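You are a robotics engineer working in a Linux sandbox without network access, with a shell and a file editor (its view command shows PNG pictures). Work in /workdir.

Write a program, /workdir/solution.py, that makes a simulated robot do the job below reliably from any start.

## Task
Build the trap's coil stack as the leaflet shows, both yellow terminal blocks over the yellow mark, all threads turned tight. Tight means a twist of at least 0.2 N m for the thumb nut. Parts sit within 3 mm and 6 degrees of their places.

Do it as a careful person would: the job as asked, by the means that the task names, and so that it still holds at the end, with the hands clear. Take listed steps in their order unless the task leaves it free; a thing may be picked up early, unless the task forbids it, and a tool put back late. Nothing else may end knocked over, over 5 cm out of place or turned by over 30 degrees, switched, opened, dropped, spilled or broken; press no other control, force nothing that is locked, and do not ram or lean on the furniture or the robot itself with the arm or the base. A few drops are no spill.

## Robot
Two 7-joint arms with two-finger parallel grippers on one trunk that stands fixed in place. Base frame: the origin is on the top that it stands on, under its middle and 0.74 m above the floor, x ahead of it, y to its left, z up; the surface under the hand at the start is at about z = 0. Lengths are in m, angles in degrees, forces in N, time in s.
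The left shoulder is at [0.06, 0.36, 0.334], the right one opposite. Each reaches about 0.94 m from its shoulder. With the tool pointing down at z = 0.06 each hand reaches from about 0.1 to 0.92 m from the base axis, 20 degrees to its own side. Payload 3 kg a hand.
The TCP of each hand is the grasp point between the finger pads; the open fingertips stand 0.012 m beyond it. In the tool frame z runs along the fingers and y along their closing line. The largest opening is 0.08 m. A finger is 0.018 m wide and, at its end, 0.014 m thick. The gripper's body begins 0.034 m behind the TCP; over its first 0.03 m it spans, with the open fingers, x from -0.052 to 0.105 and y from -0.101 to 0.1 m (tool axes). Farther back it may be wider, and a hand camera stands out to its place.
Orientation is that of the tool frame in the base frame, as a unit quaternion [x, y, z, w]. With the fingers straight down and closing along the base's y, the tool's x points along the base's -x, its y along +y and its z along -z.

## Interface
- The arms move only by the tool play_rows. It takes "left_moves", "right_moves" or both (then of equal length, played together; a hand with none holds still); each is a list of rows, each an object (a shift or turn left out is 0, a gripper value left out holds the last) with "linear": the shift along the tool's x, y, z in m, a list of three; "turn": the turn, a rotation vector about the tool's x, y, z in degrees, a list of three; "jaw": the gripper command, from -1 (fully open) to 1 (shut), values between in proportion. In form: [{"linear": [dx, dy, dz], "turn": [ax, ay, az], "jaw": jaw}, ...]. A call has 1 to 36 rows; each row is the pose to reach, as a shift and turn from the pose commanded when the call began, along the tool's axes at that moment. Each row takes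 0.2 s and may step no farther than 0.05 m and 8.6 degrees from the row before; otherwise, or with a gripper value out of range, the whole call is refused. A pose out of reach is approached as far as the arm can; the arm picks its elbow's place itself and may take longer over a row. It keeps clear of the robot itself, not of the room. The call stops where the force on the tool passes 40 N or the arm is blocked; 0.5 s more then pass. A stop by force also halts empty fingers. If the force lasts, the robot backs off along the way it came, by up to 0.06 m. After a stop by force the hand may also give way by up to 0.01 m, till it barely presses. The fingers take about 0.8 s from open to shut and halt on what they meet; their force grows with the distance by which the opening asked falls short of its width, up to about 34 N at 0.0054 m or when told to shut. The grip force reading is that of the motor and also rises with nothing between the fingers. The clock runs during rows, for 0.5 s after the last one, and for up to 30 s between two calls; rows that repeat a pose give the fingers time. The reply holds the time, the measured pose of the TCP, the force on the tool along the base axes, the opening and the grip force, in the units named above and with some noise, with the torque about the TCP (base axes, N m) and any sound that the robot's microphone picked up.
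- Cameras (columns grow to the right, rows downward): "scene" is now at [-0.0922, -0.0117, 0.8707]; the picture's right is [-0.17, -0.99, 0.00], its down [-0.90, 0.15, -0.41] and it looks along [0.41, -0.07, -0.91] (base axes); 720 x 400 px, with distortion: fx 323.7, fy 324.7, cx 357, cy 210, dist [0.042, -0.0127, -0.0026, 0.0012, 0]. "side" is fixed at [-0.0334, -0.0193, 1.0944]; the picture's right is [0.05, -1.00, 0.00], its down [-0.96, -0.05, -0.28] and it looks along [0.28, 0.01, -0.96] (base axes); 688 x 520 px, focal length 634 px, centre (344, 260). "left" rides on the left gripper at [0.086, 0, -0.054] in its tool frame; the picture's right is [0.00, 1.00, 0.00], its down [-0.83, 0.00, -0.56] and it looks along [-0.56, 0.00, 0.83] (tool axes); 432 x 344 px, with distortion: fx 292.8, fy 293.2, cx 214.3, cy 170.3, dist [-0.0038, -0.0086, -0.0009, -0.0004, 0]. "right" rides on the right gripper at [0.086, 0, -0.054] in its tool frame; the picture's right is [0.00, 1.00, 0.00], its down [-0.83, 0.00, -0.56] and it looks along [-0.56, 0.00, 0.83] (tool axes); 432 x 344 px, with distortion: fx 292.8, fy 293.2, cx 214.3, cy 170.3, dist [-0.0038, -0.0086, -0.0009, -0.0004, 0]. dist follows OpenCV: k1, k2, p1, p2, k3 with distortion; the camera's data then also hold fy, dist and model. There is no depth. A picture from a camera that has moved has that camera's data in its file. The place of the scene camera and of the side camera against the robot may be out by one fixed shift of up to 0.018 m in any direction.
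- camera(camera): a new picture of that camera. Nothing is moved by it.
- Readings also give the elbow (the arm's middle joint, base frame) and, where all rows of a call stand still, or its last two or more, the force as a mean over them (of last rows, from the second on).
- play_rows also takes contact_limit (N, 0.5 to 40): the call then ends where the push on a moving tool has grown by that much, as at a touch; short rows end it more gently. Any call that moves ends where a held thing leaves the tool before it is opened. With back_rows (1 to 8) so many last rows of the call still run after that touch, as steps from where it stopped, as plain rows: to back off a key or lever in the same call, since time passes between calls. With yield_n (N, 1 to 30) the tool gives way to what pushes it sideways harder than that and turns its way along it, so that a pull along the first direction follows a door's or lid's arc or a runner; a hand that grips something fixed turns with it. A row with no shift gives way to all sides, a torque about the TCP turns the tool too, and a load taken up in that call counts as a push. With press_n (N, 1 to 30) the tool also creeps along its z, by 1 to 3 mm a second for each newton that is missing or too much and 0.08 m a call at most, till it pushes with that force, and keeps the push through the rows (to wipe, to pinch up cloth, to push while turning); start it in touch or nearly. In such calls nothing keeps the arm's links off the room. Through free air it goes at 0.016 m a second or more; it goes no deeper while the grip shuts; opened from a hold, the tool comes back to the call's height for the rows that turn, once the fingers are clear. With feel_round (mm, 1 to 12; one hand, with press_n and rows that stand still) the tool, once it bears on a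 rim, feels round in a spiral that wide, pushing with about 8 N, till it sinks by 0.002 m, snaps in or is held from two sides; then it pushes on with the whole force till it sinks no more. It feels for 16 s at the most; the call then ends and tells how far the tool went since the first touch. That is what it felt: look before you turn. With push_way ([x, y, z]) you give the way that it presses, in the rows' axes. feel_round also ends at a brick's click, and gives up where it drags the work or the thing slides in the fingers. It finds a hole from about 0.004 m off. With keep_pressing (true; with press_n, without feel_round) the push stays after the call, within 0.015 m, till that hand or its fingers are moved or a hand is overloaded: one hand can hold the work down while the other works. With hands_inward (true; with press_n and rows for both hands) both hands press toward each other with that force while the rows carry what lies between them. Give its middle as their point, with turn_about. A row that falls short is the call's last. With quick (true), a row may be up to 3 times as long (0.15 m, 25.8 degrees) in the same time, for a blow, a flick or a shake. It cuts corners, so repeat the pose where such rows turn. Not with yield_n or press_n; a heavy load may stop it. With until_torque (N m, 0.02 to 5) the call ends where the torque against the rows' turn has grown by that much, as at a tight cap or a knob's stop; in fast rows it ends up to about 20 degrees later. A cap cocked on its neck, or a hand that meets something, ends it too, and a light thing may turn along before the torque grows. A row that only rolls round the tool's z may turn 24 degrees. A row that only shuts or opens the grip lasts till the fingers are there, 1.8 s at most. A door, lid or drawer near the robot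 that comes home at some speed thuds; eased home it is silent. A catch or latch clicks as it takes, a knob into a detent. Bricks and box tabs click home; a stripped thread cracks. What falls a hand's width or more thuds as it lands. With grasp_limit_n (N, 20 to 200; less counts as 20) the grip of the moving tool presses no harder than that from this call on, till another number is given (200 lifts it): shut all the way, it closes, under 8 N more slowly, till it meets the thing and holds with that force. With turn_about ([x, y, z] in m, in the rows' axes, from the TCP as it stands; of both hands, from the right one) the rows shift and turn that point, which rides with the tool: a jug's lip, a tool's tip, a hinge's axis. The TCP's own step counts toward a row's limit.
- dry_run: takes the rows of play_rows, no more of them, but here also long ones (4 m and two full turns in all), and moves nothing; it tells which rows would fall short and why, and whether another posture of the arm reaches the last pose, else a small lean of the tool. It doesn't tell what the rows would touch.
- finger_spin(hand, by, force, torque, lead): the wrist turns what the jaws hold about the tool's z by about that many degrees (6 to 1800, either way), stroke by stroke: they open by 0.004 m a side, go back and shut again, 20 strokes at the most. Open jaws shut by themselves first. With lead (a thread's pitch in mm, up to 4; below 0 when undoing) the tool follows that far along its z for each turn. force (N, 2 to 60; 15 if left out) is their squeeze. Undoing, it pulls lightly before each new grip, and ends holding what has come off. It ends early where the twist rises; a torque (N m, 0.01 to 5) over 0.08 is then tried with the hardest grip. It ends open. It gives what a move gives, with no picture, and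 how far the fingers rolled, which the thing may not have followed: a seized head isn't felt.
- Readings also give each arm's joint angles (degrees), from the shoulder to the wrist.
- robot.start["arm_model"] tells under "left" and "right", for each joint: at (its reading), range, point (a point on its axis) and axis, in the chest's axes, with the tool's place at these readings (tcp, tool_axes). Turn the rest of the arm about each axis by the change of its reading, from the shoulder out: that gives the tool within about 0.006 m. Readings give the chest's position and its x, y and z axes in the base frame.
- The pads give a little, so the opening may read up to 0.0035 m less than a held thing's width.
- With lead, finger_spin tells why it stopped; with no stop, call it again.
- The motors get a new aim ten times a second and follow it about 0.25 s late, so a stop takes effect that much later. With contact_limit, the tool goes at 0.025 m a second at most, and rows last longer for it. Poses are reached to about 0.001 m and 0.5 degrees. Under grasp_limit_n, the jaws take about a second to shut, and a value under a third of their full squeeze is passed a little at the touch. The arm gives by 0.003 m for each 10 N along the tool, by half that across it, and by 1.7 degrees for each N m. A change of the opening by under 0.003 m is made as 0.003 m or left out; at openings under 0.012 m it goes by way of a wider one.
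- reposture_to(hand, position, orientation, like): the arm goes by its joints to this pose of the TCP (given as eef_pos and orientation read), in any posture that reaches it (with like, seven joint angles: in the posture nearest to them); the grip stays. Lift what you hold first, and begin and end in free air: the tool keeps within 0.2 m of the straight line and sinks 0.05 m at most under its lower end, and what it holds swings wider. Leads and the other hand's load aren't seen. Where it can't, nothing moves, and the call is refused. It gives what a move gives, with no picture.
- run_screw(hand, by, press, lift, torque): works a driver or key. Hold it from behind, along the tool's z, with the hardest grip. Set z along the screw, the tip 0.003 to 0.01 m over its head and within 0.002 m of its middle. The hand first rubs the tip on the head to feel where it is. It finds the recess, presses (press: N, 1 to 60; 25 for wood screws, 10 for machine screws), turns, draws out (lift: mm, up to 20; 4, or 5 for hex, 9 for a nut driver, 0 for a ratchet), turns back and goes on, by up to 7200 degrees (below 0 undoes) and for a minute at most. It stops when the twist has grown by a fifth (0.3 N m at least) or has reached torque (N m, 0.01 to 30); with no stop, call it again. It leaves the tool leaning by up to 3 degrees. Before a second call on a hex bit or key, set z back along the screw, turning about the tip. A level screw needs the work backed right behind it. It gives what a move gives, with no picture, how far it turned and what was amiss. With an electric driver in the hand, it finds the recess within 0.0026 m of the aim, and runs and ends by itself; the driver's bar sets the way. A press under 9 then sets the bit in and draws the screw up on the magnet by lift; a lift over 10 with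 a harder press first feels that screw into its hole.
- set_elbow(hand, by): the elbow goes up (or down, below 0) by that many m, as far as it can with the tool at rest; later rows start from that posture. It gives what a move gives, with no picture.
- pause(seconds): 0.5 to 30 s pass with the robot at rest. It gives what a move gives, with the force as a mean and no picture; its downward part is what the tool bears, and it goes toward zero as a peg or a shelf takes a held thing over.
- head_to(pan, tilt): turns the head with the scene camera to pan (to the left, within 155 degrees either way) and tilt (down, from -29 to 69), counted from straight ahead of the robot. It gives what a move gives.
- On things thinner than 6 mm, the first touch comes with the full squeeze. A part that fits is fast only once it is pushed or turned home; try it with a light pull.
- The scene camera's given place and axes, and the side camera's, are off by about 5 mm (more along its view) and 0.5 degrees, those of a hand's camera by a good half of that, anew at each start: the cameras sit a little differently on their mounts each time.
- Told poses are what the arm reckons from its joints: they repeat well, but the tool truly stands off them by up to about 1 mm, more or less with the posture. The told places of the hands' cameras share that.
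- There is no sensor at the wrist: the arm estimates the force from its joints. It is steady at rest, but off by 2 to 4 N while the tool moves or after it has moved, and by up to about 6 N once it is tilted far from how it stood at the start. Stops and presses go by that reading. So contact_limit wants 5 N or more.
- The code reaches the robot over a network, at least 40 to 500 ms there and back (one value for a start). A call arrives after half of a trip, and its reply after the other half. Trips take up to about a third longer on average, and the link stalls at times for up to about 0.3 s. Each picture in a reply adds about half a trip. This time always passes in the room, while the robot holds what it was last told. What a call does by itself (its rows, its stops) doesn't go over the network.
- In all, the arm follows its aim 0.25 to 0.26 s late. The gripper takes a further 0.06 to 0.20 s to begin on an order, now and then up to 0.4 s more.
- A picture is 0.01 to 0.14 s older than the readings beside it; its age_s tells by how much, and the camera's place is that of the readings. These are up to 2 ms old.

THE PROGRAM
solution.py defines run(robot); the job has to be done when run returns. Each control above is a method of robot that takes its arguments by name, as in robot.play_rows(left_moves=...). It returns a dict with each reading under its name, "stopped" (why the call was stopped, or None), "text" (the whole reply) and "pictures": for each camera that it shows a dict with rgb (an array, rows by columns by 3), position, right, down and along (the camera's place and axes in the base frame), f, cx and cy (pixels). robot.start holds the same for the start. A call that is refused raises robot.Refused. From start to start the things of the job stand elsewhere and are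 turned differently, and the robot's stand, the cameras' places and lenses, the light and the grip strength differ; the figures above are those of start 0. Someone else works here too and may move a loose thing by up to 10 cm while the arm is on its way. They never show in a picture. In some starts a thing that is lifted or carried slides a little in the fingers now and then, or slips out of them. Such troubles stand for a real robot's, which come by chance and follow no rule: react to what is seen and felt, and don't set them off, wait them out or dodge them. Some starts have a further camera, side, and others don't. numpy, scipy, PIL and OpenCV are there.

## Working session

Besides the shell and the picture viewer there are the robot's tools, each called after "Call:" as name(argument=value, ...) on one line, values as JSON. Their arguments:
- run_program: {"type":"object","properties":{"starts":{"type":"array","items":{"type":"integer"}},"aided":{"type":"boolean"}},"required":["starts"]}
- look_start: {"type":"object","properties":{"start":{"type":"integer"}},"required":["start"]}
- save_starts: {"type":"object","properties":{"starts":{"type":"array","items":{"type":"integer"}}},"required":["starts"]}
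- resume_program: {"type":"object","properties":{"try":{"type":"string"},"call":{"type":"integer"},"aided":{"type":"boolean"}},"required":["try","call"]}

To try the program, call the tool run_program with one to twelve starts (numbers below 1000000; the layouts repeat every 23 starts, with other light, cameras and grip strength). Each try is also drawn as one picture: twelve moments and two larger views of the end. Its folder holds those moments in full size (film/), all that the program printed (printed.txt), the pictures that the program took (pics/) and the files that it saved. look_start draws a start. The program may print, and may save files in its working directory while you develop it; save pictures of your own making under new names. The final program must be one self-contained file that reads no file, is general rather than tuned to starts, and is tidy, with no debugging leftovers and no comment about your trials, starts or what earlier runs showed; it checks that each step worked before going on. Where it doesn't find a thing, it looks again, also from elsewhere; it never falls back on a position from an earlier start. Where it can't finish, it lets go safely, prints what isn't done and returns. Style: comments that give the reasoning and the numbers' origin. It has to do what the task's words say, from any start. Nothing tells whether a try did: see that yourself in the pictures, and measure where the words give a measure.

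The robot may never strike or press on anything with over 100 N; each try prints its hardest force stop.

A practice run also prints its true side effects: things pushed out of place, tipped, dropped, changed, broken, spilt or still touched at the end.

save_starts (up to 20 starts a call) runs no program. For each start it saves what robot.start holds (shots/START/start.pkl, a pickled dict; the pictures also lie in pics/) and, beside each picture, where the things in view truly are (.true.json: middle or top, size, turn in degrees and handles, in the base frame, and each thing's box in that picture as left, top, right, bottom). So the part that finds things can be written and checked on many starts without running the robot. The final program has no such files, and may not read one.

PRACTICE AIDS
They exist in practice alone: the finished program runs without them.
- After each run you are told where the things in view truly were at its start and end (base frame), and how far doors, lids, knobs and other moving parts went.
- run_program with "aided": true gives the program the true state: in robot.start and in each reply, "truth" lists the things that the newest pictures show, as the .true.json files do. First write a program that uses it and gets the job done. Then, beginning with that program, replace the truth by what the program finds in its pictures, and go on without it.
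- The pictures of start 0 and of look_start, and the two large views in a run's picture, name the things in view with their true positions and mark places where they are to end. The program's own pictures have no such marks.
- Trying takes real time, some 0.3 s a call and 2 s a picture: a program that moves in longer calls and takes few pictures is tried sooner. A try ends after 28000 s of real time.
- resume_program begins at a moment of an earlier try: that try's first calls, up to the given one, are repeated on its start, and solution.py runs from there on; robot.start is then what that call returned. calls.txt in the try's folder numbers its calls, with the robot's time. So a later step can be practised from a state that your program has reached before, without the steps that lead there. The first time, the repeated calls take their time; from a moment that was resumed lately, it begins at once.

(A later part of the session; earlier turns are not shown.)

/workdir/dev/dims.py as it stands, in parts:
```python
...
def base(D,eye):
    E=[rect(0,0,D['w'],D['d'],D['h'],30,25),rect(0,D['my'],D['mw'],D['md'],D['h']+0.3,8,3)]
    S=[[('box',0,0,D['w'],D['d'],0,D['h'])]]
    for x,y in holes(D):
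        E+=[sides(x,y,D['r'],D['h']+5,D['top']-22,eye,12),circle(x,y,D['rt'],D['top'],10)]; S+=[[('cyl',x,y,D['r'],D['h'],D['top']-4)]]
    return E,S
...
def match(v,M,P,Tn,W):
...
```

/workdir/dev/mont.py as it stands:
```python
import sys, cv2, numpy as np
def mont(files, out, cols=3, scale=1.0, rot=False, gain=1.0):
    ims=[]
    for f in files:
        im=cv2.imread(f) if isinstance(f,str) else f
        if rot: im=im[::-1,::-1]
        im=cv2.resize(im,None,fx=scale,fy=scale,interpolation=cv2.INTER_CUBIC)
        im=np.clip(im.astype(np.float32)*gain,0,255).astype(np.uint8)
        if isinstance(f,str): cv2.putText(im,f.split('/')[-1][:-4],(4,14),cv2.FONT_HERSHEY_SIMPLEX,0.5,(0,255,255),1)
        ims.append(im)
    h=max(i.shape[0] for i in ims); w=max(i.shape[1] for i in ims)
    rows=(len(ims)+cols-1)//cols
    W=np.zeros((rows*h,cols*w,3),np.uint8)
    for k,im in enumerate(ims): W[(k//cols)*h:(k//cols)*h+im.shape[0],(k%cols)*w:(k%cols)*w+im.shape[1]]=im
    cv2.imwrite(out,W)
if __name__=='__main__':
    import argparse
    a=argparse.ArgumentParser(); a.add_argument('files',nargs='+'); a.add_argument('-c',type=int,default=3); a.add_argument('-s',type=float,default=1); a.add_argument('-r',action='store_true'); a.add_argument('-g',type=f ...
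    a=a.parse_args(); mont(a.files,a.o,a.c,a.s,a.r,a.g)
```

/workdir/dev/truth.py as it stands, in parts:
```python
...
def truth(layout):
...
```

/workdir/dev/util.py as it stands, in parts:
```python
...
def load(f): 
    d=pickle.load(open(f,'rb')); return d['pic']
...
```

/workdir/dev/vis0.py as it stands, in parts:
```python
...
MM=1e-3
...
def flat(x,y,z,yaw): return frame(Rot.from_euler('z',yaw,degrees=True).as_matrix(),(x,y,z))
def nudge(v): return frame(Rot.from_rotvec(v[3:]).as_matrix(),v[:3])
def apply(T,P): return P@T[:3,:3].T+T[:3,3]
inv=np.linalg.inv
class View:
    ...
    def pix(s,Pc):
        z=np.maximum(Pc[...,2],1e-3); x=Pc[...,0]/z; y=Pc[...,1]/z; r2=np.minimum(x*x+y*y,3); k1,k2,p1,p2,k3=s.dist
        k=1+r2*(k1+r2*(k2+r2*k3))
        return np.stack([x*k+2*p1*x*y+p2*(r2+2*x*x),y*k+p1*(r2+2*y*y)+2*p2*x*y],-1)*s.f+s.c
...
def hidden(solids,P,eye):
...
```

View /workdir/pics/a.png

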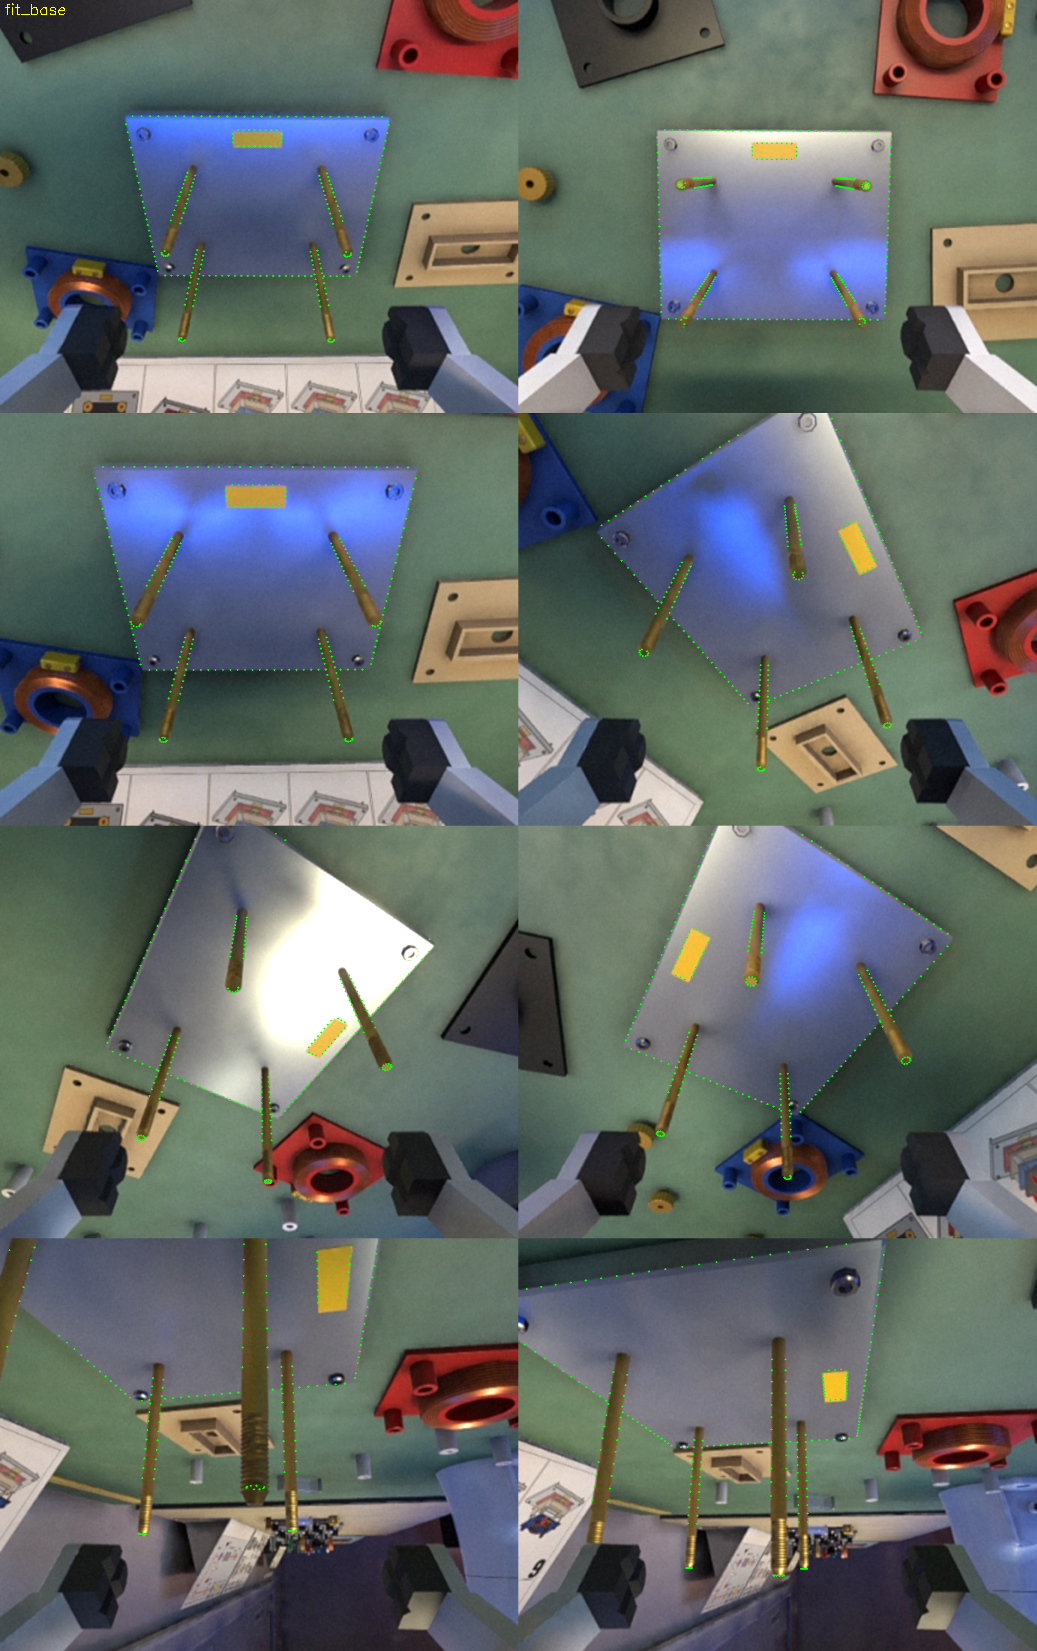

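```bash
cd /workdir; cat > dev/cal.py <<'EOF'
import sys; sys.path.insert(0,'/workdir/dev')
from dims import *
D=dict(w=180,d=150,h=12,my=-59.3,mw=34,md=12,hx=47,hy=36,r=2.9,top=106.3,rt=1.8)
def calib(files,pose):
    V=[View(load(f)) for f in files]; z=np.r_[np.zeros(6),pose]
    B=lambda z:flat(z[6],z[7],z[8],z[9])
    for W in (12,9,7,5,4,3,2,2,1.5,1.5):
        C=[]
        for v in V:
            M=inv(v.told@nudge(z[:6]))@B(z); eye=inv(M)[:3,3]/MM; E,S=base(D,eye); P=np.vstack([e[0] for e in E]); Tn=np.vstack([e[1] for e in E])
            m,n,ok=match(v,M,P,Tn,W); ok&=~hidden(S,P,eye); C.append((P[ok],m[ok],n[ok]))
        def res(z): return np.concatenate([((v.pix(apply(inv(v.told@nudge(z[:6]))@B(z),P*MM))-m)*n).sum(1) for v,(P,m,n) in zip(V,C)]+[z[:6]/([.003]*3+[.005]*3)*.3,[z[8]/.0005*3]])
        r=least_squares(res,z,loss='cauchy',f_scale=W/4,x_scale='jac'); z=r.x
    print(z[:3]*1e3,np.degrees(z[3:6]),z[6:9]*1e3,z[9],np.median(abs(r.fun)))
    for v,(P,m,n) in zip(V,C):
        f=lambda x:((v.pix(apply(inv(v.told@nudge(z[:6]))@B(z)@nudge(x),P*MM))-m)*n).sum(1)
        r=least_squares(f,np.zeros(6),loss='cauchy',f_scale=.4,x_scale='jac'); T=B(z)@nudge(r.x)
        print('   view',(apply(T,np.array([0,0,.106]))-apply(B(z),np.array([0,0,.106])))*1e3,np.degrees(r.x[3:]),np.median(abs(r.fun)))
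    return z
if __name__=='__main__':
    g=lambda t:sorted(glob.glob(f'/workdir/runs/00[456]*/v*_{t}.pkl'))
    calib(g('base')[2:5],(.3504,-.051,0,-90))
    calib(g('base'),(.3504,-.051,0,-90))
EOF
python3 dev/cal.py
```

```text
[ 0.811 -0.645 -3.622] [0.077 0.117 0.078] [349.989 -50.049  -0.001] -90.43524800353384 0.2461223294982332
   view [-0.013 -0.129 -0.179] [0.026 0.085 0.069] 0.19778879102479197
   view [ 0.049  0.019 -0.01 ] [-0.016  0.04  -0.034] 0.2825331331743863
   view [-0.069 -0.118  0.301] [ 0.111 -0.03  -0.016] 0.21085353928943745
[ 0.825 -0.622 -3.988] [ 0.076  0.196 -0.095] [349.719 -49.843  -0.014] -90.18126405495215 0.3649662375540015
   view [ 0.03  -0.236 -0.243] [0.099 0.097 0.058] 0.16598961461236256
   view [ 0.077  0.471 -1.743] [-0.021  0.023 -0.033] 0.283838251025552
   view [ 0.04  -0.021  0.102] [ 0.06   0.056 -0.   ] 0.1928106324000617
   view [-0.06  -0.187  0.278] [ 0.02   0.028 -0.078] 0.30059422659376833
   view [-0.007 -0.645  0.585] [ 0.14   0.01  -0.085] 0.21505583583827592
   view [-0.225  0.297 -0.081] [-0.238  0.102  0.094] 0.26257622700922645
```

```bash
cd /workdir; ls; ls dev runs shots; cat dev/base0.py; cat dev/kin0.py
```

```text
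dev
pics
runs
shots
solution.py
start0
dev:
base0.py
cal.py
dims.py
e1.py
e2.py
e3.py
kin0.py
mont.py
truth.py
util.py
vis0.py

runs:
004_start0
005_start0
006_start0

shots:
0
1
10
1000
1001
1002
11
12
13
14
15
16
17
18
19
2
20
21
22
23
24
3
35
4
47
5
58
6
7
8
9
import math, time, pickle, os
import numpy as np, cv2
from scipy.spatial.transform import Rotation as Rot

def down(yaw):
    # tool pointing down; yaw = heading of the tool's -x (the way the camera looks)
    return Rot.from_euler('z', yaw, degrees=True).as_matrix() @ np.diag([-1., 1., -1.])

class Bot:
    def __init__(s, robot):
        s.r = robot; s.last = robot.start; s.n = 0
    def pose(s, h):
        return np.array(s.last[h+'_eef_pos']), Rot.from_quat(s.last[h+'_orientation']).as_matrix()
    def call(s, name, **kw):
        t=time.time()
        r = getattr(s.r, name)(**kw)
        if 'left_eef_pos' in r: s.last = r
        s.rt=time.time()-t
        return r
    def rows(s, h, p, R, jaw=None, step=0.045, astep=8.0, hold=0):
        p0, R0 = s.pose(h)
        d = R0.T @ (np.asarray(p) - p0); rv = Rot.from_matrix(R0.T @ R).as_rotvec(degrees=True)
        n = max(1, math.ceil(np.linalg.norm(d)/step), math.ceil(np.linalg.norm(rv)/astep))
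        out = [dict(linear=(d*k/n).tolist(), turn=(rv*k/n).tolist()) for k in range(1, n+1)]
        out += [dict(out[-1]) for _ in range(hold)]
        if jaw is not None:
            for o in out: o['jaw'] = jaw
        return out
    def move(s, h, p, R, jaw=None, step=0.045, astep=8.0, hold=0, **kw):
        while True:
            rows = s.rows(h, p, R, jaw, step, astep, hold)
            r = s.call('play_rows', **{h+'_moves': rows[:36]}, **kw)
            if len(rows) <= 36 or r['stopped']: break
        pp, RR = s.pose(h)
        print(f"move {h} t={r['time_s']} rt={s.rt:.1f} err={np.round((pp-p)*1000,1)} ang={np.round(Rot.from_matrix(RR@R.T).as_rotvec(degrees=True),2)} F={r[h+'_contact_force']} gap={r[h+'_finger_gap']} gf={r[h+'_finger_force']} q={r[h+'_joint angles']} stop={r['stopped']} pics={list(r.get('pictures',{}))}")
        return r
    def snap(s, cam, tag):
        r = s.call('camera', camera=cam)
        pic = r['pictures'][cam]
        s.n += 1
        pickle.dump(dict(pic=pic, reply={k:v for k,v in s.last.items() if k!='pictures'}), open(f'v{s.n:03d}_{tag}.pkl','wb'))
        cv2.imwrite(f'v{s.n:03d}_{tag}.png', pic['rgb'][:,:,::-1])
        return pic
CAM = np.array([0.086,0,-0.054]); LOOK=np.array([-0.5621,0,0.827])
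def look_pose(target, dist, yaw, pitch):
    # pitch: degrees that the view axis is off vertical (34.2 with tool down)
    R = down(yaw) @ Rot.from_euler('y', 34.2-pitch, degrees=True).as_matrix()
    c = np.asarray(target) - R@LOOK*dist
    return c - R@CAM, R
def rot(axis, a):
    a=np.asarray(a,float); c,s=np.cos(a),np.sin(a); R=np.zeros(a.shape+(3,3)); i,j,k=(0,1,2) if axis=='z' else (2,0,1)
    R[...,i,i]=R[...,j,j]=c; R[...,j,i]=s; R[...,i,j]=-s; R[...,k,k]=1
    return R
UPPER=np.array([.0825,0,.316]); FORE=np.array([-.0825,0,.384]); HAND=np.array([-.088,0,.207])
LIM=np.array([[-164.0, 164.0], [-99.0, 99.0], [-164.0, 164.0], [6.0, 174.0], [-164.0, 164.0], [-33.0, 179.0], [-209.0, 119.0]])
class Kin:
    def __init__(s,h):
        g=-1 if h=='left' else 1
        s.S=np.array([.06,-.36*g,.334]); s.sign=np.array([g,1,g,1,g,1,g])
    def fk(s,q):
        q=np.radians(q)*s.sign; R=[]; M=np.eye(3)
        for i in range(7): M=M@rot('zy'[i%2],q[...,i]); R.append(M)
        E=s.S+R[2]@UPPER; W=E+R[3]@FORE; p=W+R[5]@HAND
        return R,E,W,p
    def ik(s,p,R,step=1.0):
        q7=np.radians(np.arange(LIM[6,0],LIM[6,1],step))*s.sign[6]
        R6=R@rot('z',-q7); W=p-R6@HAND-s.S
        a,b=np.linalg.norm(UPPER),np.linalg.norm(FORE)
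        with np.errstate(invalid='ignore'):
            q4=np.arccos(((W*W).sum(1)-a*a-b*b)/(2*a*b))+math.atan2(UPPER[0],UPPER[2])-math.atan2(FORE[0],FORE[2])
            w4=rot('y',-q4)@UPPER+FORE; w6=np.einsum('nji,nj->ni',R6,W); out=[]
            for g in (1,-1):
                q6=np.arctan2(-w6[:,0],w6[:,2])+g*np.arccos(w4[:,2]/np.hypot(w6[:,0],w6[:,2]))
                u=np.einsum('nij,nj->ni',rot('y',q6),w6); q5=np.arctan2(0,w4[:,0])-np.arctan2(u[:,1],u[:,0])
                M=R6@rot('y',-q6)@rot('z',-q5)@rot('y',-q4)
                for k in (1,-1):
                    out.append(np.c_[np.arctan2(k*M[:,1,2],k*M[:,0,2]),k*np.arccos(M[:,2,2]),np.arctan2(k*M[:,2,1],-k*M[:,2,0]),q4,q5,q6,q7])
            q=np.degrees(np.vstack(out))*s.sign; q=(q-LIM[:,0])%360+LIM[:,0]
        return q[(q<=LIM[:,1]).all(1)]
    def best(s,p,R):
        q=s.ik(p,R)
        if not len(q): return None
        m=np.minimum(q-LIM[:,0],LIM[:,1]-q); E=s.fk(q)[1]
        c=(np.exp(-m/6)).sum(1)*3+((q[:,2]/90)**2+(q[:,4]/120)**2+(q[:,0]/150)**2)*.5-E[:,2]
        return q[c.argmin()]
```

```bash
cd /workdir; cat dev/vis0.py; cat dev/dims.py; cat dev/cal.py; cat dev/util.py dev/truth.py dev/mont.py; cat dev/e3.py
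```

```text
import math, numpy as np, cv2
from scipy.spatial.transform import Rotation as Rot
from scipy.optimize import least_squares
MM=1e-3
def frame(R=np.eye(3), p=(0,0,0)):
    T=np.eye(4); T[:3,:3]=R; T[:3,3]=p; return T
def flat(x,y,z,yaw): return frame(Rot.from_euler('z',yaw,degrees=True).as_matrix(),(x,y,z))
def nudge(v): return frame(Rot.from_rotvec(v[3:]).as_matrix(),v[:3])
def apply(T,P): return P@T[:3,:3].T+T[:3,3]
inv=np.linalg.inv
class View:
    def __init__(s,pic):
        s.rgb=pic['rgb']; s.img=cv2.GaussianBlur(pic['rgb'].astype(np.float32),(0,0),0.6)
        s.f=np.array([pic['f'],pic.get('fy',pic['f'])]); s.c=np.array([pic['cx'],pic['cy']]); s.dist=np.array(pic.get('dist',np.zeros(5)),float)
        R=np.stack([pic['right'],pic['down'],pic['along']],1); s.told=frame(Rot.from_matrix(R).as_matrix(),pic['position']); s.T=s.told
    def pix(s,Pc):
        z=np.maximum(Pc[...,2],1e-3); x=Pc[...,0]/z; y=Pc[...,1]/z; r2=np.minimum(x*x+y*y,3); k1,k2,p1,p2,k3=s.dist
        k=1+r2*(k1+r2*(k2+r2*k3))
        return np.stack([x*k+2*p1*x*y+p2*(r2+2*x*x),y*k+p1*(r2+2*y*y)+2*p2*x*y],-1)*s.f+s.c
    def sample(s,uv):
        uv=uv.astype(np.float32); sh=uv.shape[:-1]; u=uv.reshape(sh[0],-1,2)
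        return cv2.remap(s.img,u[...,0],u[...,1],cv2.INTER_LINEAR,borderMode=cv2.BORDER_REPLICATE).reshape(*sh,3)
def circle(x,y,r,z,n):
    a=(np.arange(n)+.5)*2*np.pi/n
    return np.c_[x+r*np.cos(a),y+r*np.sin(a),np.full(n,z)],np.c_[-np.sin(a),np.cos(a),np.zeros(n)]
def line(a,b,n):
    a=np.array(a,float);b=np.array(b,float);t=(np.arange(n)+1)/(n+1)
    return a+np.outer(t,b-a),np.tile((b-a)/np.linalg.norm(b-a),(n,1))
def rect(x,y,w,d,z,n,m):
    c=[(x-w/2,y-d/2,z),(x+w/2,y-d/2,z),(x+w/2,y+d/2,z),(x-w/2,y+d/2,z)]
    L=[line(c[i],c[(i+1)%4],n if i%2==0 else m) for i in range(4)]
    return np.vstack([l[0] for l in L]),np.vstack([l[1] for l in L])
def sides(x,y,r,z0,z1,eye,n):
    d=np.array([x,y])-eye[:2]; L=np.linalg.norm(d); d/=L; s=min(r/L,.99); c=math.sqrt(1-s*s); out=[]
    for g in (1,-1):
        q=np.array([x,y])-d*r*s+g*r*c*np.array([-d[1],d[0]]); out.append(line([*q,z0],[*q,z1],n) if g>0 else line([*q,z1],[*q,z0],n))
    return np.vstack([l[0] for l in out]),np.vstack([l[1] for l in out])
def span(shape,P,D):
    # interval of t where P+tD lies in the shape
    with np.errstate(divide='ignore',invalid='ignore'):
        if shape[0]=='box':
            _,x,y,w,d,z0,z1=shape; a=(np.array([x-w/2,y-d/2,z0])-P)/D; b=(np.array([x+w/2,y+d/2,z1])-P)/D
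            return np.minimum(a,b).max(1),np.maximum(a,b).min(1)
        _,x,y,r,z0,z1=shape; q=P[:,:2]-[x,y]; A=(D[:,:2]**2).sum(1)+1e-12; B=(q*D[:,:2]).sum(1); C=(q*q).sum(1)-r*r
        w=np.sqrt(np.maximum(B*B-A*C,0)); a=(z0-P[:,2])/D[:,2]; b=(z1-P[:,2])/D[:,2]
        return np.maximum((-B-w)/A,np.minimum(a,b)),np.minimum((-B+w)/A,np.maximum(a,b))
def hidden(solids,P,eye):
    D=eye-P; D/=np.linalg.norm(D,axis=1)[:,None]; out=np.zeros(len(P),bool)
    for sh,*holes in solids:
        a,b=span(sh,P,D); a=np.maximum(a,0); h=b-a>0.3
        for ho in holes:
            c,d=span(ho,P,D); h&=~((c<=a+.1)&(d>=b-.1))
        out|=h
    return out
import sys; sys.path.insert(0,'/workdir/dev')
from vis0 import *; from util import load; import glob,pickle
from mont import mont
np.set_printoptions(precision=3,suppress=True,linewidth=170)
def holes(D): return [(a*D['hx'],b*D['hy']) for a in (-1,1) for b in (-1,1)]
def base(D,eye):
    E=[rect(0,0,D['w'],D['d'],D['h'],30,25),rect(0,D['my'],D['mw'],D['md'],D['h']+0.3,8,3)]
    S=[[('box',0,0,D['w'],D['d'],0,D['h'])]]
    for x,y in holes(D):
        E+=[sides(x,y,D['r'],D['h']+5,D['top']-22,eye,12),circle(x,y,D['rt'],D['top'],10)]; S+=[[('cyl',x,y,D['r'],D['h'],D['top']-4)]]
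    return E,S
def plate(D):
    E=[rect(0,0,118,96,D['t'],25,20),rect(0,0,118,96,0,25,20) if OBL else rect(0,0,1,1,1,25,20)]; S=[[('box',0,0,118,96,0,D['t'])]]; return E,S
def coil(D,eye):
    E,S=plate(D)
    E+=[circle(0,0,D['rw'],D['hw'],40),circle(0,0,D['rb'],D['hb'],40),circle(0,0,D['ri'],D['hb'],40),rect(0,D['ty'],D['tw'],D['td'],D['th'],8,3)]
    S+=[[('cyl',0,0,D['rw'],0,D['hw'])],[('cyl',0,0,D['rb'],0,D['hb'])],[('box',0,D['ty'],D['tw'],D['td'],0,D['th'])]]
    for x,y in holes(D): E+=[circle(x,y,D['rh'],22,16),circle(x,y,D['ro'],22,16)]; S+=[[('cyl',x,y,D['ro'],0,22)]]
    return E,S
def cradle(D,eye):
    E,S=plate(D)
    E+=[rect(0,0,D['ow'],D['od'],D['h'],20,8),rect(0,0,D['iw'],D['id'],D['h'],20,8),circle(0,0,D['rc'],D['t'],20)]
    S+=[[('box',0,0,D['ow'],D['od'],0,D['h']),('box',0,0,D['iw'],D['id'],0,D['h'])]]
    for x,y in holes(D): E+=[circle(x,y,D['rh'],D['t'],16)]
    return E,S
def clamp(D,eye):
    E,S=plate(D)
    E+=[circle(0,0,D['ro'],D['h'],30),circle(0,0,D['ri'],D['h'],30)]; S+=[[('cyl',0,0,D['ro'],0,D['h'])]]
    for x,y in holes(D): E+=[circle(x,y,D['rh'],D['t'],16)]
    return E,S
def tube(D,eye): return [circle(0,0,D['ro'],D['h'],30),circle(0,0,D['ri'],D['h'],20),sides(0,0,D['ro'],D['h']*.4,D['h'],eye,6)],[[('cyl',0,0,D['ro'],0,D['h'])]]
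def match(v,M,P,Tn,W):
    uv=v.pix(apply(M,P*MM)); t=v.pix(apply(M,(P+Tn*.1)*MM))-uv; t/=np.linalg.norm(t,axis=1)[:,None]; n=np.c_[t[:,1],-t[:,0]]
    s=np.arange(-W-1,W+1.01,.25)
    pr=sum(v.sample(uv[:,None]+s[None,:,None]*n[:,None]+k*t[:,None]) for k in (-.7,0,.7))/3
    g=np.linalg.norm(pr[:,4:]-pr[:,:-4],axis=2); s=s[2:-2]
    pk=(g[:,1:-1]>=g[:,2:])&(g[:,1:-1]>=g[:,:-2]); sc=np.where(pk,g[:,1:-1]*np.exp(-(s[1:-1]/W)**2),0); k=sc.argmax(1)+1; i=np.arange(len(k))
    a,b,c=g[i,k-1],g[i,k],g[i,k+1]; off=s[k]+.25*.5*(a-c)/np.minimum(a-2*b+c,-1e-6)
    ok=(sc.max(1)>3)&(uv[:,0]>4)&(uv[:,0]<428)&(uv[:,1]>4)&(uv[:,1]<340)&~((uv[:,1]>250)&(abs(uv[:,0]-214)>100))
    return uv+off[:,None]*n,n,ok
def fit(fn,D,free,files,pose,name):
    V=[View(load(f)) for f in files]; X=np.zeros((len(V),6)); T0=flat(*pose)
    for it,W in enumerate((12,9,7,5,4,3,2,2,1.5,1.5)):
        C=[]
        for v,x in zip(V,X):
            M=inv(v.T)@T0@nudge(x); eye=inv(M)[:3,3]/MM; global OBL; OBL=np.hypot(*eye[:2])>1.6*eye[2]; E,S=fn(D,eye); P=np.vstack([e[0] for e in E]); Tn=np.vstack([e[1] for e in E])
            m,n,ok=match(v,M,P,Tn,W); ok&=~hidden(S,P,eye); C.append((m,n,ok,eye))
        fr=free if it>=3 else []
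        def res(z):
            DD=dict(D); DD.update(zip(fr,z[:len(fr)])); out=[]
            for v,x,(m,n,ok,eye) in zip(V,z[len(fr):].reshape(-1,6),C):
                global OBL; OBL=np.hypot(*eye[:2])>1.6*eye[2]; P=np.vstack([e[0] for e in fn(DD,eye)[0]])
                out+=[((v.pix(apply(inv(v.T)@T0@nudge(x),P*MM))-m)*n).sum(1)[ok],x/[.01,.01,.01,.004,.004,.1]*.2]
            return np.concatenate(out)
        z=np.r_[[D[k] for k in fr],X.ravel()]
        r=least_squares(res,z,bounds=(z-np.r_[np.ones(len(fr)),np.ones(X.size)],z+1),loss='cauchy',f_scale=W/4,x_scale=np.r_[np.ones(len(fr)),np.tile([1e-3]*3+[1e-2]*3,len(V))],max_nfev=15)
        D.update(zip(fr,r.x[:len(fr)])); X=r.x[len(fr):].reshape(-1,6)
    print(name,{k:round(float(v),2) for k,v in D.items()},'med',np.median(abs(r.fun)))
    print(np.c_[X[:,:3]*1e3,np.degrees(X[:,3:])])
    ims=[]
    for v,x,(m,n,ok,eye) in zip(V,X,C):
        OBL=np.hypot(*eye[:2])>1.6*eye[2]; P=np.vstack([e[0] for e in fn(D,eye)[0]]); uv=v.pix(apply(inv(v.T)@T0@nudge(x),P*MM))
        im=cv2.resize(v.rgb[:,:,::-1],None,fx=2,fy=2,interpolation=cv2.INTER_CUBIC)
        for u in uv[ok]: cv2.circle(im,tuple(((u*2+.5)*8).astype(int)),8,(0,255,0),-1,cv2.LINE_AA,3)
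        ims.append(im)
    mont(ims,f'/workdir/pics/fit_{name}.png',cols=2,gain=1.2)

def cell(D,eye):
    E=[rect(0,0,70,22,22,20,6),rect(0,0,70,22,0,20,6),line((D['c'],-11,22),(D['c'],11,22),8),line((-D['c'],-11,22),(-D['c'],11,22),8)]
    return E,[[('box',0,0,70,22,0,22)]]
if __name__=='__main__':
    g=lambda t:sorted(glob.glob(f'/workdir/runs/00[456]*/v*_{t}.pkl'))
    fit(cradle,dict(t=5,hx=47,hy=36,rh=3.5,ow=80,od=32,iw=72,id=24,h=16,rc=8),['t','hx','hy','rh','ow','od','iw','id','rc'],g('cradle'),(.3955,.139,0.002,-87),'cradle')
    fit(clamp,dict(t=5,hx=47,hy=36,rh=3.5,ro=21,ri=17,h=19),['t','hx','hy','rh','ro','ri'],[g('clamp')[i] for i in (1,3,4)],(.18,-.159,0,-74),'clamp')
    D=dict(t=5,hx=47,hy=36,rh=4,ro=7,rw=36,hw=22,rb=25,hb=22,ri=20.5,ty=-43,tw=26,td=9,th=17)
    fit(coil,dict(D),list(D),g('blue'),(.46,-.211,-0.001,-102),'blue')
    D=dict(w=180,d=150,h=12,my=-59.5,mw=34,md=12,hx=47,hy=36,r=3,top=105,rt=1.8)
    fit(base,D,['w','d','my','mw','md','r','top'],g('base')+g('tip'),(.3504,-.051,0,-90),'base')
    fit(cell,dict(c=29),['c'],g('cell'),(.329,.37,0.002,140),'cell')
import sys; sys.path.insert(0,'/workdir/dev')
from dims import *
D=dict(w=180,d=150,h=12,my=-59.3,mw=34,md=12,hx=47,hy=36,r=2.9,top=106.3,rt=1.8)
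def calib(files,pose):
    V=[View(load(f)) for f in files]; z=np.r_[np.zeros(6),pose]
    B=lambda z:flat(z[6],z[7],z[8],z[9])
    for W in (12,9,7,5,4,3,2,2,1.5,1.5):
        C=[]
        for v in V:
            M=inv(v.told@nudge(z[:6]))@B(z); eye=inv(M)[:3,3]/MM; E,S=base(D,eye); P=np.vstack([e[0] for e in E]); Tn=np.vstack([e[1] for e in E])
            m,n,ok=match(v,M,P,Tn,W); ok&=~hidden(S,P,eye); C.append((P[ok],m[ok],n[ok]))
        def res(z): return np.concatenate([((v.pix(apply(inv(v.told@nudge(z[:6]))@B(z),P*MM))-m)*n).sum(1) for v,(P,m,n) in zip(V,C)]+[z[:6]/([.003]*3+[.005]*3)*.3,[z[8]/.0005*3]])
        r=least_squares(res,z,loss='cauchy',f_scale=W/4,x_scale='jac'); z=r.x
    print(z[:3]*1e3,np.degrees(z[3:6]),z[6:9]*1e3,z[9],np.median(abs(r.fun)))
    for v,(P,m,n) in zip(V,C):
        f=lambda x:((v.pix(apply(inv(v.told@nudge(z[:6]))@B(z)@nudge(x),P*MM))-m)*n).sum(1)
        r=least_squares(f,np.zeros(6),loss='cauchy',f_scale=.4,x_scale='jac'); T=B(z)@nudge(r.x)
        print('   view',(apply(T,np.array([0,0,.106]))-apply(B(z),np.array([0,0,.106])))*1e3,np.degrees(r.x[3:]),np.median(abs(r.fun)))
    return z
if __name__=='__main__':
    g=lambda t:sorted(glob.glob(f'/workdir/runs/00[456]*/v*_{t}.pkl'))
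    calib(g('base')[2:5],(.3504,-.051,0,-90))
    calib(g('base'),(.3504,-.051,0,-90))
import pickle, glob, numpy as np, cv2
from scipy.spatial.transform import Rotation as Rot
np.set_printoptions(precision=4, suppress=True, linewidth=160)
def load(f): 
    d=pickle.load(open(f,'rb')); return d['pic']
def Kof(p): return np.array([[p['f'],0,p['cx']],[0,p.get('fy',p['f']),p['cy']],[0,0,1.]])
def ray(p,uv):
    x=cv2.undistortPoints(np.array(uv,float).reshape(-1,1,2),Kof(p),np.array(p.get('dist',np.zeros(5)),float)).reshape(-1,2)
    R=np.stack([p['right'],p['down'],p['along']],1)
    return (R@np.c_[x,np.ones(len(x))].T).T
def tri(obs):
    A=np.zeros((3,3));b=np.zeros(3)
    for p,uv in obs:
        d=ray(p,uv)[0];d/=np.linalg.norm(d);M=np.eye(3)-np.outer(d,d);A+=M;b+=M@p['position']
    return np.linalg.solve(A,b)
def onz(p,uv,z):
    d=ray(p,uv); return p['position']+d*((z-p['position'][2])/d[:,2])[:,None]
import json,glob,numpy as np
def truth(layout):
    out=[]
    for d in glob.glob('/workdir/shots/*'):
        if int(d.split('/')[-1])%23!=layout%23: continue
        for f in glob.glob(d+'/pics/*.true.json'):
            for th in json.load(open(f))['things']:
                if not any(o['name']==th['name'] and np.linalg.norm(np.subtract(o['centre'],th['centre']))<.01 for o in out): out.append(th)
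    return out
import sys, cv2, numpy as np
def mont(files, out, cols=3, scale=1.0, rot=False, gain=1.0):
    ims=[]
    for f in files:
        im=cv2.imread(f) if isinstance(f,str) else f
        if rot: im=im[::-1,::-1]
        im=cv2.resize(im,None,fx=scale,fy=scale,interpolation=cv2.INTER_CUBIC)
        im=np.clip(im.astype(np.float32)*gain,0,255).astype(np.uint8)
        if isinstance(f,str): cv2.putText(im,f.split('/')[-1][:-4],(4,14),cv2.FONT_HERSHEY_SIMPLEX,0.5,(0,255,255),1)
        ims.append(im)
    h=max(i.shape[0] for i in ims); w=max(i.shape[1] for i in ims)
    rows=(len(ims)+cols-1)//cols
    W=np.zeros((rows*h,cols*w,3),np.uint8)
    for k,im in enumerate(ims): W[(k//cols)*h:(k//cols)*h+im.shape[0],(k%cols)*w:(k%cols)*w+im.shape[1]]=im
    cv2.imwrite(out,W)
if __name__=='__main__':
    import argparse
    a=argparse.ArgumentParser(); a.add_argument('files',nargs='+'); a.add_argument('-c',type=int,default=3); a.add_argument('-s',type=float,default=1); a.add_argument('-r',action='store_true'); a.add_argument('-g',type=float,default=1); a.add_argument('-o',default='/workdir/pics/m.png')
    a=a.parse_args(); mont(a.files,a.o,a.c,a.s,a.r,a.g)
def run(robot):
    b = Bot(robot); K={h:Kin(h) for h in ('left','right')}
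    def rep(h,p,R,q=None):
        p=np.array(p,float)
        if q is None: q=K[h].best(p,R)
        if q is None: print('no ik',p); return False
        t0=b.last['time_s']; q0=np.array(b.last[h+'_joint angles'])
        try: r=b.call('reposture_to',hand=h,position=p.tolist(),orientation=Rot.from_matrix(R).as_quat().tolist(),like=q.tolist())
        except robot.Refused as e: print('REFUSED',e); return False
        pp,RR=b.pose(h)
        print(f"rep {h} dt={r['time_s']-t0:.1f} rt={b.rt:.1f} maxdq={abs(q-q0).max():.0f} err={np.round((pp-p)*1000,1)} ang={np.round(Rot.from_matrix(RR@R.T).as_rotvec(degrees=True),2)} dq={np.round(r[h+'_joint angles']-q,1)} q={q.round()} stop={r['stopped']}")
        b.text=r['text']
        return True
    def go(h,t,dist,yaw,pitch,tag,zs=0.2):
        p,R = look_pose(t,dist,yaw,pitch)
        p0,R0=b.pose(h)
        if p0[2]<zs-0.01: b.move(h,[p0[0],p0[1],zs],R0)
        if not rep(h,[p[0],p[1],max(zs,p[2])],R): return
        b.move(h,p,R,hold=2); b.snap(h,tag)
    rep('left',[0.4,0.4,0.38],down(0)); print(b.text)
    rep('right',[0.40,-0.3,0.36],down(0))
    go('right',[0.315,-0.097,0.095],0.07,80,72,'tip')
    go('right',[0.315,-0.097,0.06],0.13,80,72,'tip')
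    for yaw,pitch,d in ((0,10,0.14),(90,34,0.14),(80,66,0.14),(168,66,0.14),(-60,34,0.14)): go('right',[0.46,-0.211,0.012],d,yaw,pitch,'blue')
    for yaw,pitch,d in ((0,10,0.09),(-30,70,0.11)): go('right',[0.503,-0.369,0.008],d,yaw,pitch,'nut')
    p0,R0=b.pose('right'); b.move('right',[p0[0],p0[1],0.2],R0)
    P=np.array([0.35,-0.051,0.16])
    rep('right',P,down(0))
    for k in range(5): b.move('right',P,down(0))
    P[2]=0.13
    for k in range(4): b.move('right',P,down(0))
    for k in range(3): P[0]+=0.0005; b.move('right',P,down(0))
    for k in range(3): P[0]-=0.0005; b.move('right',P,down(0))
    b.move('right',P,down(0),hold=8)
    for k in range(3): P[2]-=0.003; b.move('right',P,down(0))
    b.move('right',[0.35,-0.051,0.25],down(0))
    go('right',[0.0,0,0.1],0.4,160,60,'post')
    go('right',[0.0,0,0.3],0.4,160,90,'post')
    go('right',[0.0,0,0.05],0.45,120,50,'post')
    rep('right',[0.40,-0.3,0.36],down(0))
    go('left',[0.0,0,0.1],0.4,-160,60,'post')
    go('left',[0.06,-0.36,0.1],0.6,-110,70,'post')
    go('left',[0.329,0.37,0.011],0.13,-40,66,'cell')
    go('left',[0.329,0.37,0.011],0.13,-130,60,'cell')
    go('left',[0.19,0.079,0.011],0.15,-130,60,'red')
    go('left',[0.18,-0.159,0.011],0.15,-110,66,'clamp')
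    go('left',[0.661,0.05,0.1],0.35,-70,70,'leafside',zs=0.3)
```

View /workdir/start0/pics/000_scene.png

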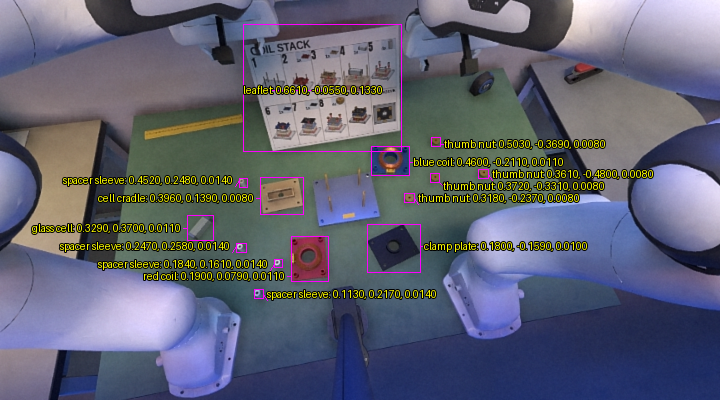

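```bash
cd /workdir; python3 -c "
import sys; sys.path.insert(0,'dev')
from truth import truth
for t in truth(0): print(t)
"; ls runs/006_start0 runs/005_start0 runs/004_start0 | head -120; ls pics
```

```text
{'name': 'red coil', 'centre': [0.19, 0.079, 0.011], 'size': [0.118, 0.096, 0.022], 'yaw': 177.0, 'tilt': 0, 'foot_top_z': [0.0, 0.022], 'box': [232, 271, 307, 352]}
{'name': 'blue coil', 'centre': [0.46, -0.211, 0.011], 'size': [0.118, 0.096, 0.022], 'yaw': -102.0, 'tilt': 0, 'foot_top_z': [0.0, 0.022], 'box': [425, 170, 507, 244]}
{'name': 'cell cradle', 'centre': [0.396, 0.139, 0.008], 'size': [0.118, 0.096, 0.016], 'yaw': -87.0, 'tilt': 0, 'foot_top_z': [0.0, 0.016], 'box': [231, 161, 307, 224]}
{'name': 'glass cell', 'centre': [0.329, 0.37, 0.011], 'size': [0.07, 0.022, 0.022], 'yaw': 140.0, 'tilt': 0, 'foot_top_z': [0.0, 0.022], 'box': [112, 178, 155, 212]}
{'name': 'clamp plate', 'centre': [0.18, -0.159, 0.01], 'size': [0.118, 0.096, 0.019], 'yaw': -74.0, 'tilt': 0, 'foot_top_z': [0.0, 0.019], 'box': [366, 322, 438, 381]}
{'name': 'spacer sleeve', 'centre': [0.113, 0.217, 0.014], 'size': [0.016, 0.016, 0.028], 'yaw': 60.0, 'tilt': 0, 'foot_top_z': [0.0, 0.028], 'box': [172, 327, 185, 339]}
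{'name': 'spacer sleeve', 'centre': [0.184, 0.161, 0.014], 'size': [0.016, 0.016, 0.028], 'yaw': -23.0, 'tilt': 0, 'foot_top_z': [0.0, 0.028], 'box': [216, 295, 228, 307]}
{'name': 'spacer sleeve', 'centre': [0.452, 0.248, 0.014], 'size': [0.016, 0.016, 0.028], 'yaw': -130.0, 'tilt': 0, 'foot_top_z': [0.0, 0.028], 'box': [213, 141, 225, 155]}
{'name': 'spacer sleeve', 'centre': [0.247, 0.258, 0.014], 'size': [0.016, 0.016, 0.028], 'yaw': -50.0, 'tilt': 0, 'foot_top_z': [0.0, 0.028], 'box': [173, 247, 186, 259]}
{'name': 'thumb nut', 'centre': [0.361, -0.48, 0.008], 'size': [0.026, 0.026, 0.015], 'yaw': -22.0, 'tilt': 0, 'foot_top_z': [0.0, 0.015], 'box': [599, 289, 616, 304]}
{'name': 'thumb nut', 'centre': [0.318, -0.237, 0.008], 'size': [0.026, 0.026, 0.015], 'yaw': 8.0, 'tilt': 0, 'foot_top_z': [0.0, 0.015], 'box': [457, 278, 472, 293]}
{'name': 'thumb nut', 'centre': [0.503, -0.369, 0.008], 'size': [0.026, 0.026, 0.015], 'yaw': -6.0, 'tilt': 0, 'foot_top_z': [0.0, 0.015], 'box': [551, 197, 567, 213]}
{'name': 'thumb nut', 'centre': [0.372, -0.331, 0.008], 'size': [0.026, 0.026, 0.015], 'yaw': 15.0, 'tilt': 0, 'foot_top_z': [0.0, 0.015], 'box': [516, 261, 532, 277]}
{'name': 'leaflet', 'centre': [0.661, -0.055, 0.133], 'size': [0.42, 0.193, 0.265], 'yaw': -89.0, 'tilt': 0, 'foot_top_z': [0.0, 0.265], 'box': [286, 0, 572, 159]}
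{'name': 'tape measure', 'centre': [0.69, -0.58, 0.033], 'size': [0.072, 0.032, 0.067], 'yaw': -70.0, 'tilt': 1, 'foot_top_z': [0.0, 0.067]}
{'name': 'ruler', 'centre': [0.7, 0.4, 0.002], 'size': [0.312, 0.034, 0.003], 'yaw': -86.0, 'tilt': 0, 'foot_top_z': [0.0, 0.003], 'box': [181, 10, 263, 36]}
runs/004_start0:
calls.txt
film
film.png
pics
printed.txt
solution.py
v001_leaf.pkl
v001_leaf.png
v002_leaf.pkl
v002_leaf.png
v003_leaf.pkl
v003_leaf.png
v004_leaf.pkl
v004_leaf.png
v005_leaf.pkl
v005_leaf.png
v006_leaf.pkl
v006_leaf.png
v007_leaf.pkl
v007_leaf.png
v008_base.pkl
v008_base.png
v009_base.pkl
v009_base.png
v010_blue.pkl
v010_blue.png
v011_blue.pkl
v011_blue.png
v012_clamp.pkl
v012_clamp.png
v013_clamp.pkl
v013_clamp.png
v014_nut.pkl
v014_nut.png
v015_nut.pkl
v015_nut.png
v016_red.pkl
v016_red.png
v017_red.pkl
v017_red.png
v018_cradle.pkl
v018_cradle.png
v019_cradle.pkl
v019_cradle.png
v020_cell.pkl
v020_cell.png
v021_cell.pkl
v021_cell.png
v022_sleeve.pkl
v022_sleeve.png
v023_sleeve.pkl
v023_sleeve.png

runs/005_start0:
calls.txt
film
film.png
pics
printed.txt
solution.py
v001_base.pkl
v001_base.png
v002_base.pkl
v002_base.png
v003_base.pkl
v003_base.png
v004_base.pkl
v004_base.png
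v005_cradle.pkl
v005_cradle.png
v006_cradle.pkl
v006_cradle.png
v007_cradle.pkl
v007_cradle.png
v008_cradle.pkl
v008_cradle.png
v009_sleeve.pkl
v009_sleeve.png
v010_sleeve.pkl
v010_sleeve.png
v011_cell.pkl
v011_cell.png
v012_cell.pkl
v012_cell.png
v013_hand.pkl
v013_hand.png
v014_hand.pkl
v014_hand.png
v015_hand.pkl
v015_hand.png
v016_hand.pkl
v016_hand.png
v017_shut.pkl
v017_shut.png
v018_hand.pkl
v018_hand.png
v019_clamp.pkl
v019_clamp.png
v020_clamp.pkl
v020_clamp.png

runs/006_start0:
calls.txt
film
film.png
pics
printed.txt
solution.py
v001_tip.pkl
v001_tip.png
v002_tip.pkl
v002_tip.png
v003_blue.pkl
v003_blue.png
v004_blue.pkl
v004_blue.png
v005_blue.pkl
v005_blue.png
v006_blue.pkl
a.png
b.png
c.png
fit_base.png
fit_blue.png
fit_cell.png
fit_clamp.png
fit_cradle.png
fit_nut.png
fit_red.png
fit_sleeve.png
m.png
m0.png
m12.png
m18.png
m6.png
```

```bash
cd /workdir; python3 dev/mont.py runs/005_start0/v00[1-9]*.png runs/005_start0/v01*.png runs/005_start0/v020*.png -c 5 -s 0.85 -g 1.2 -o pics/m.png; python3 dev/mont.py runs/006_start0/v0*.png -c 5 -s 0.85 -g 1.2 -o pics/a.png
```

```text
(no output)
```

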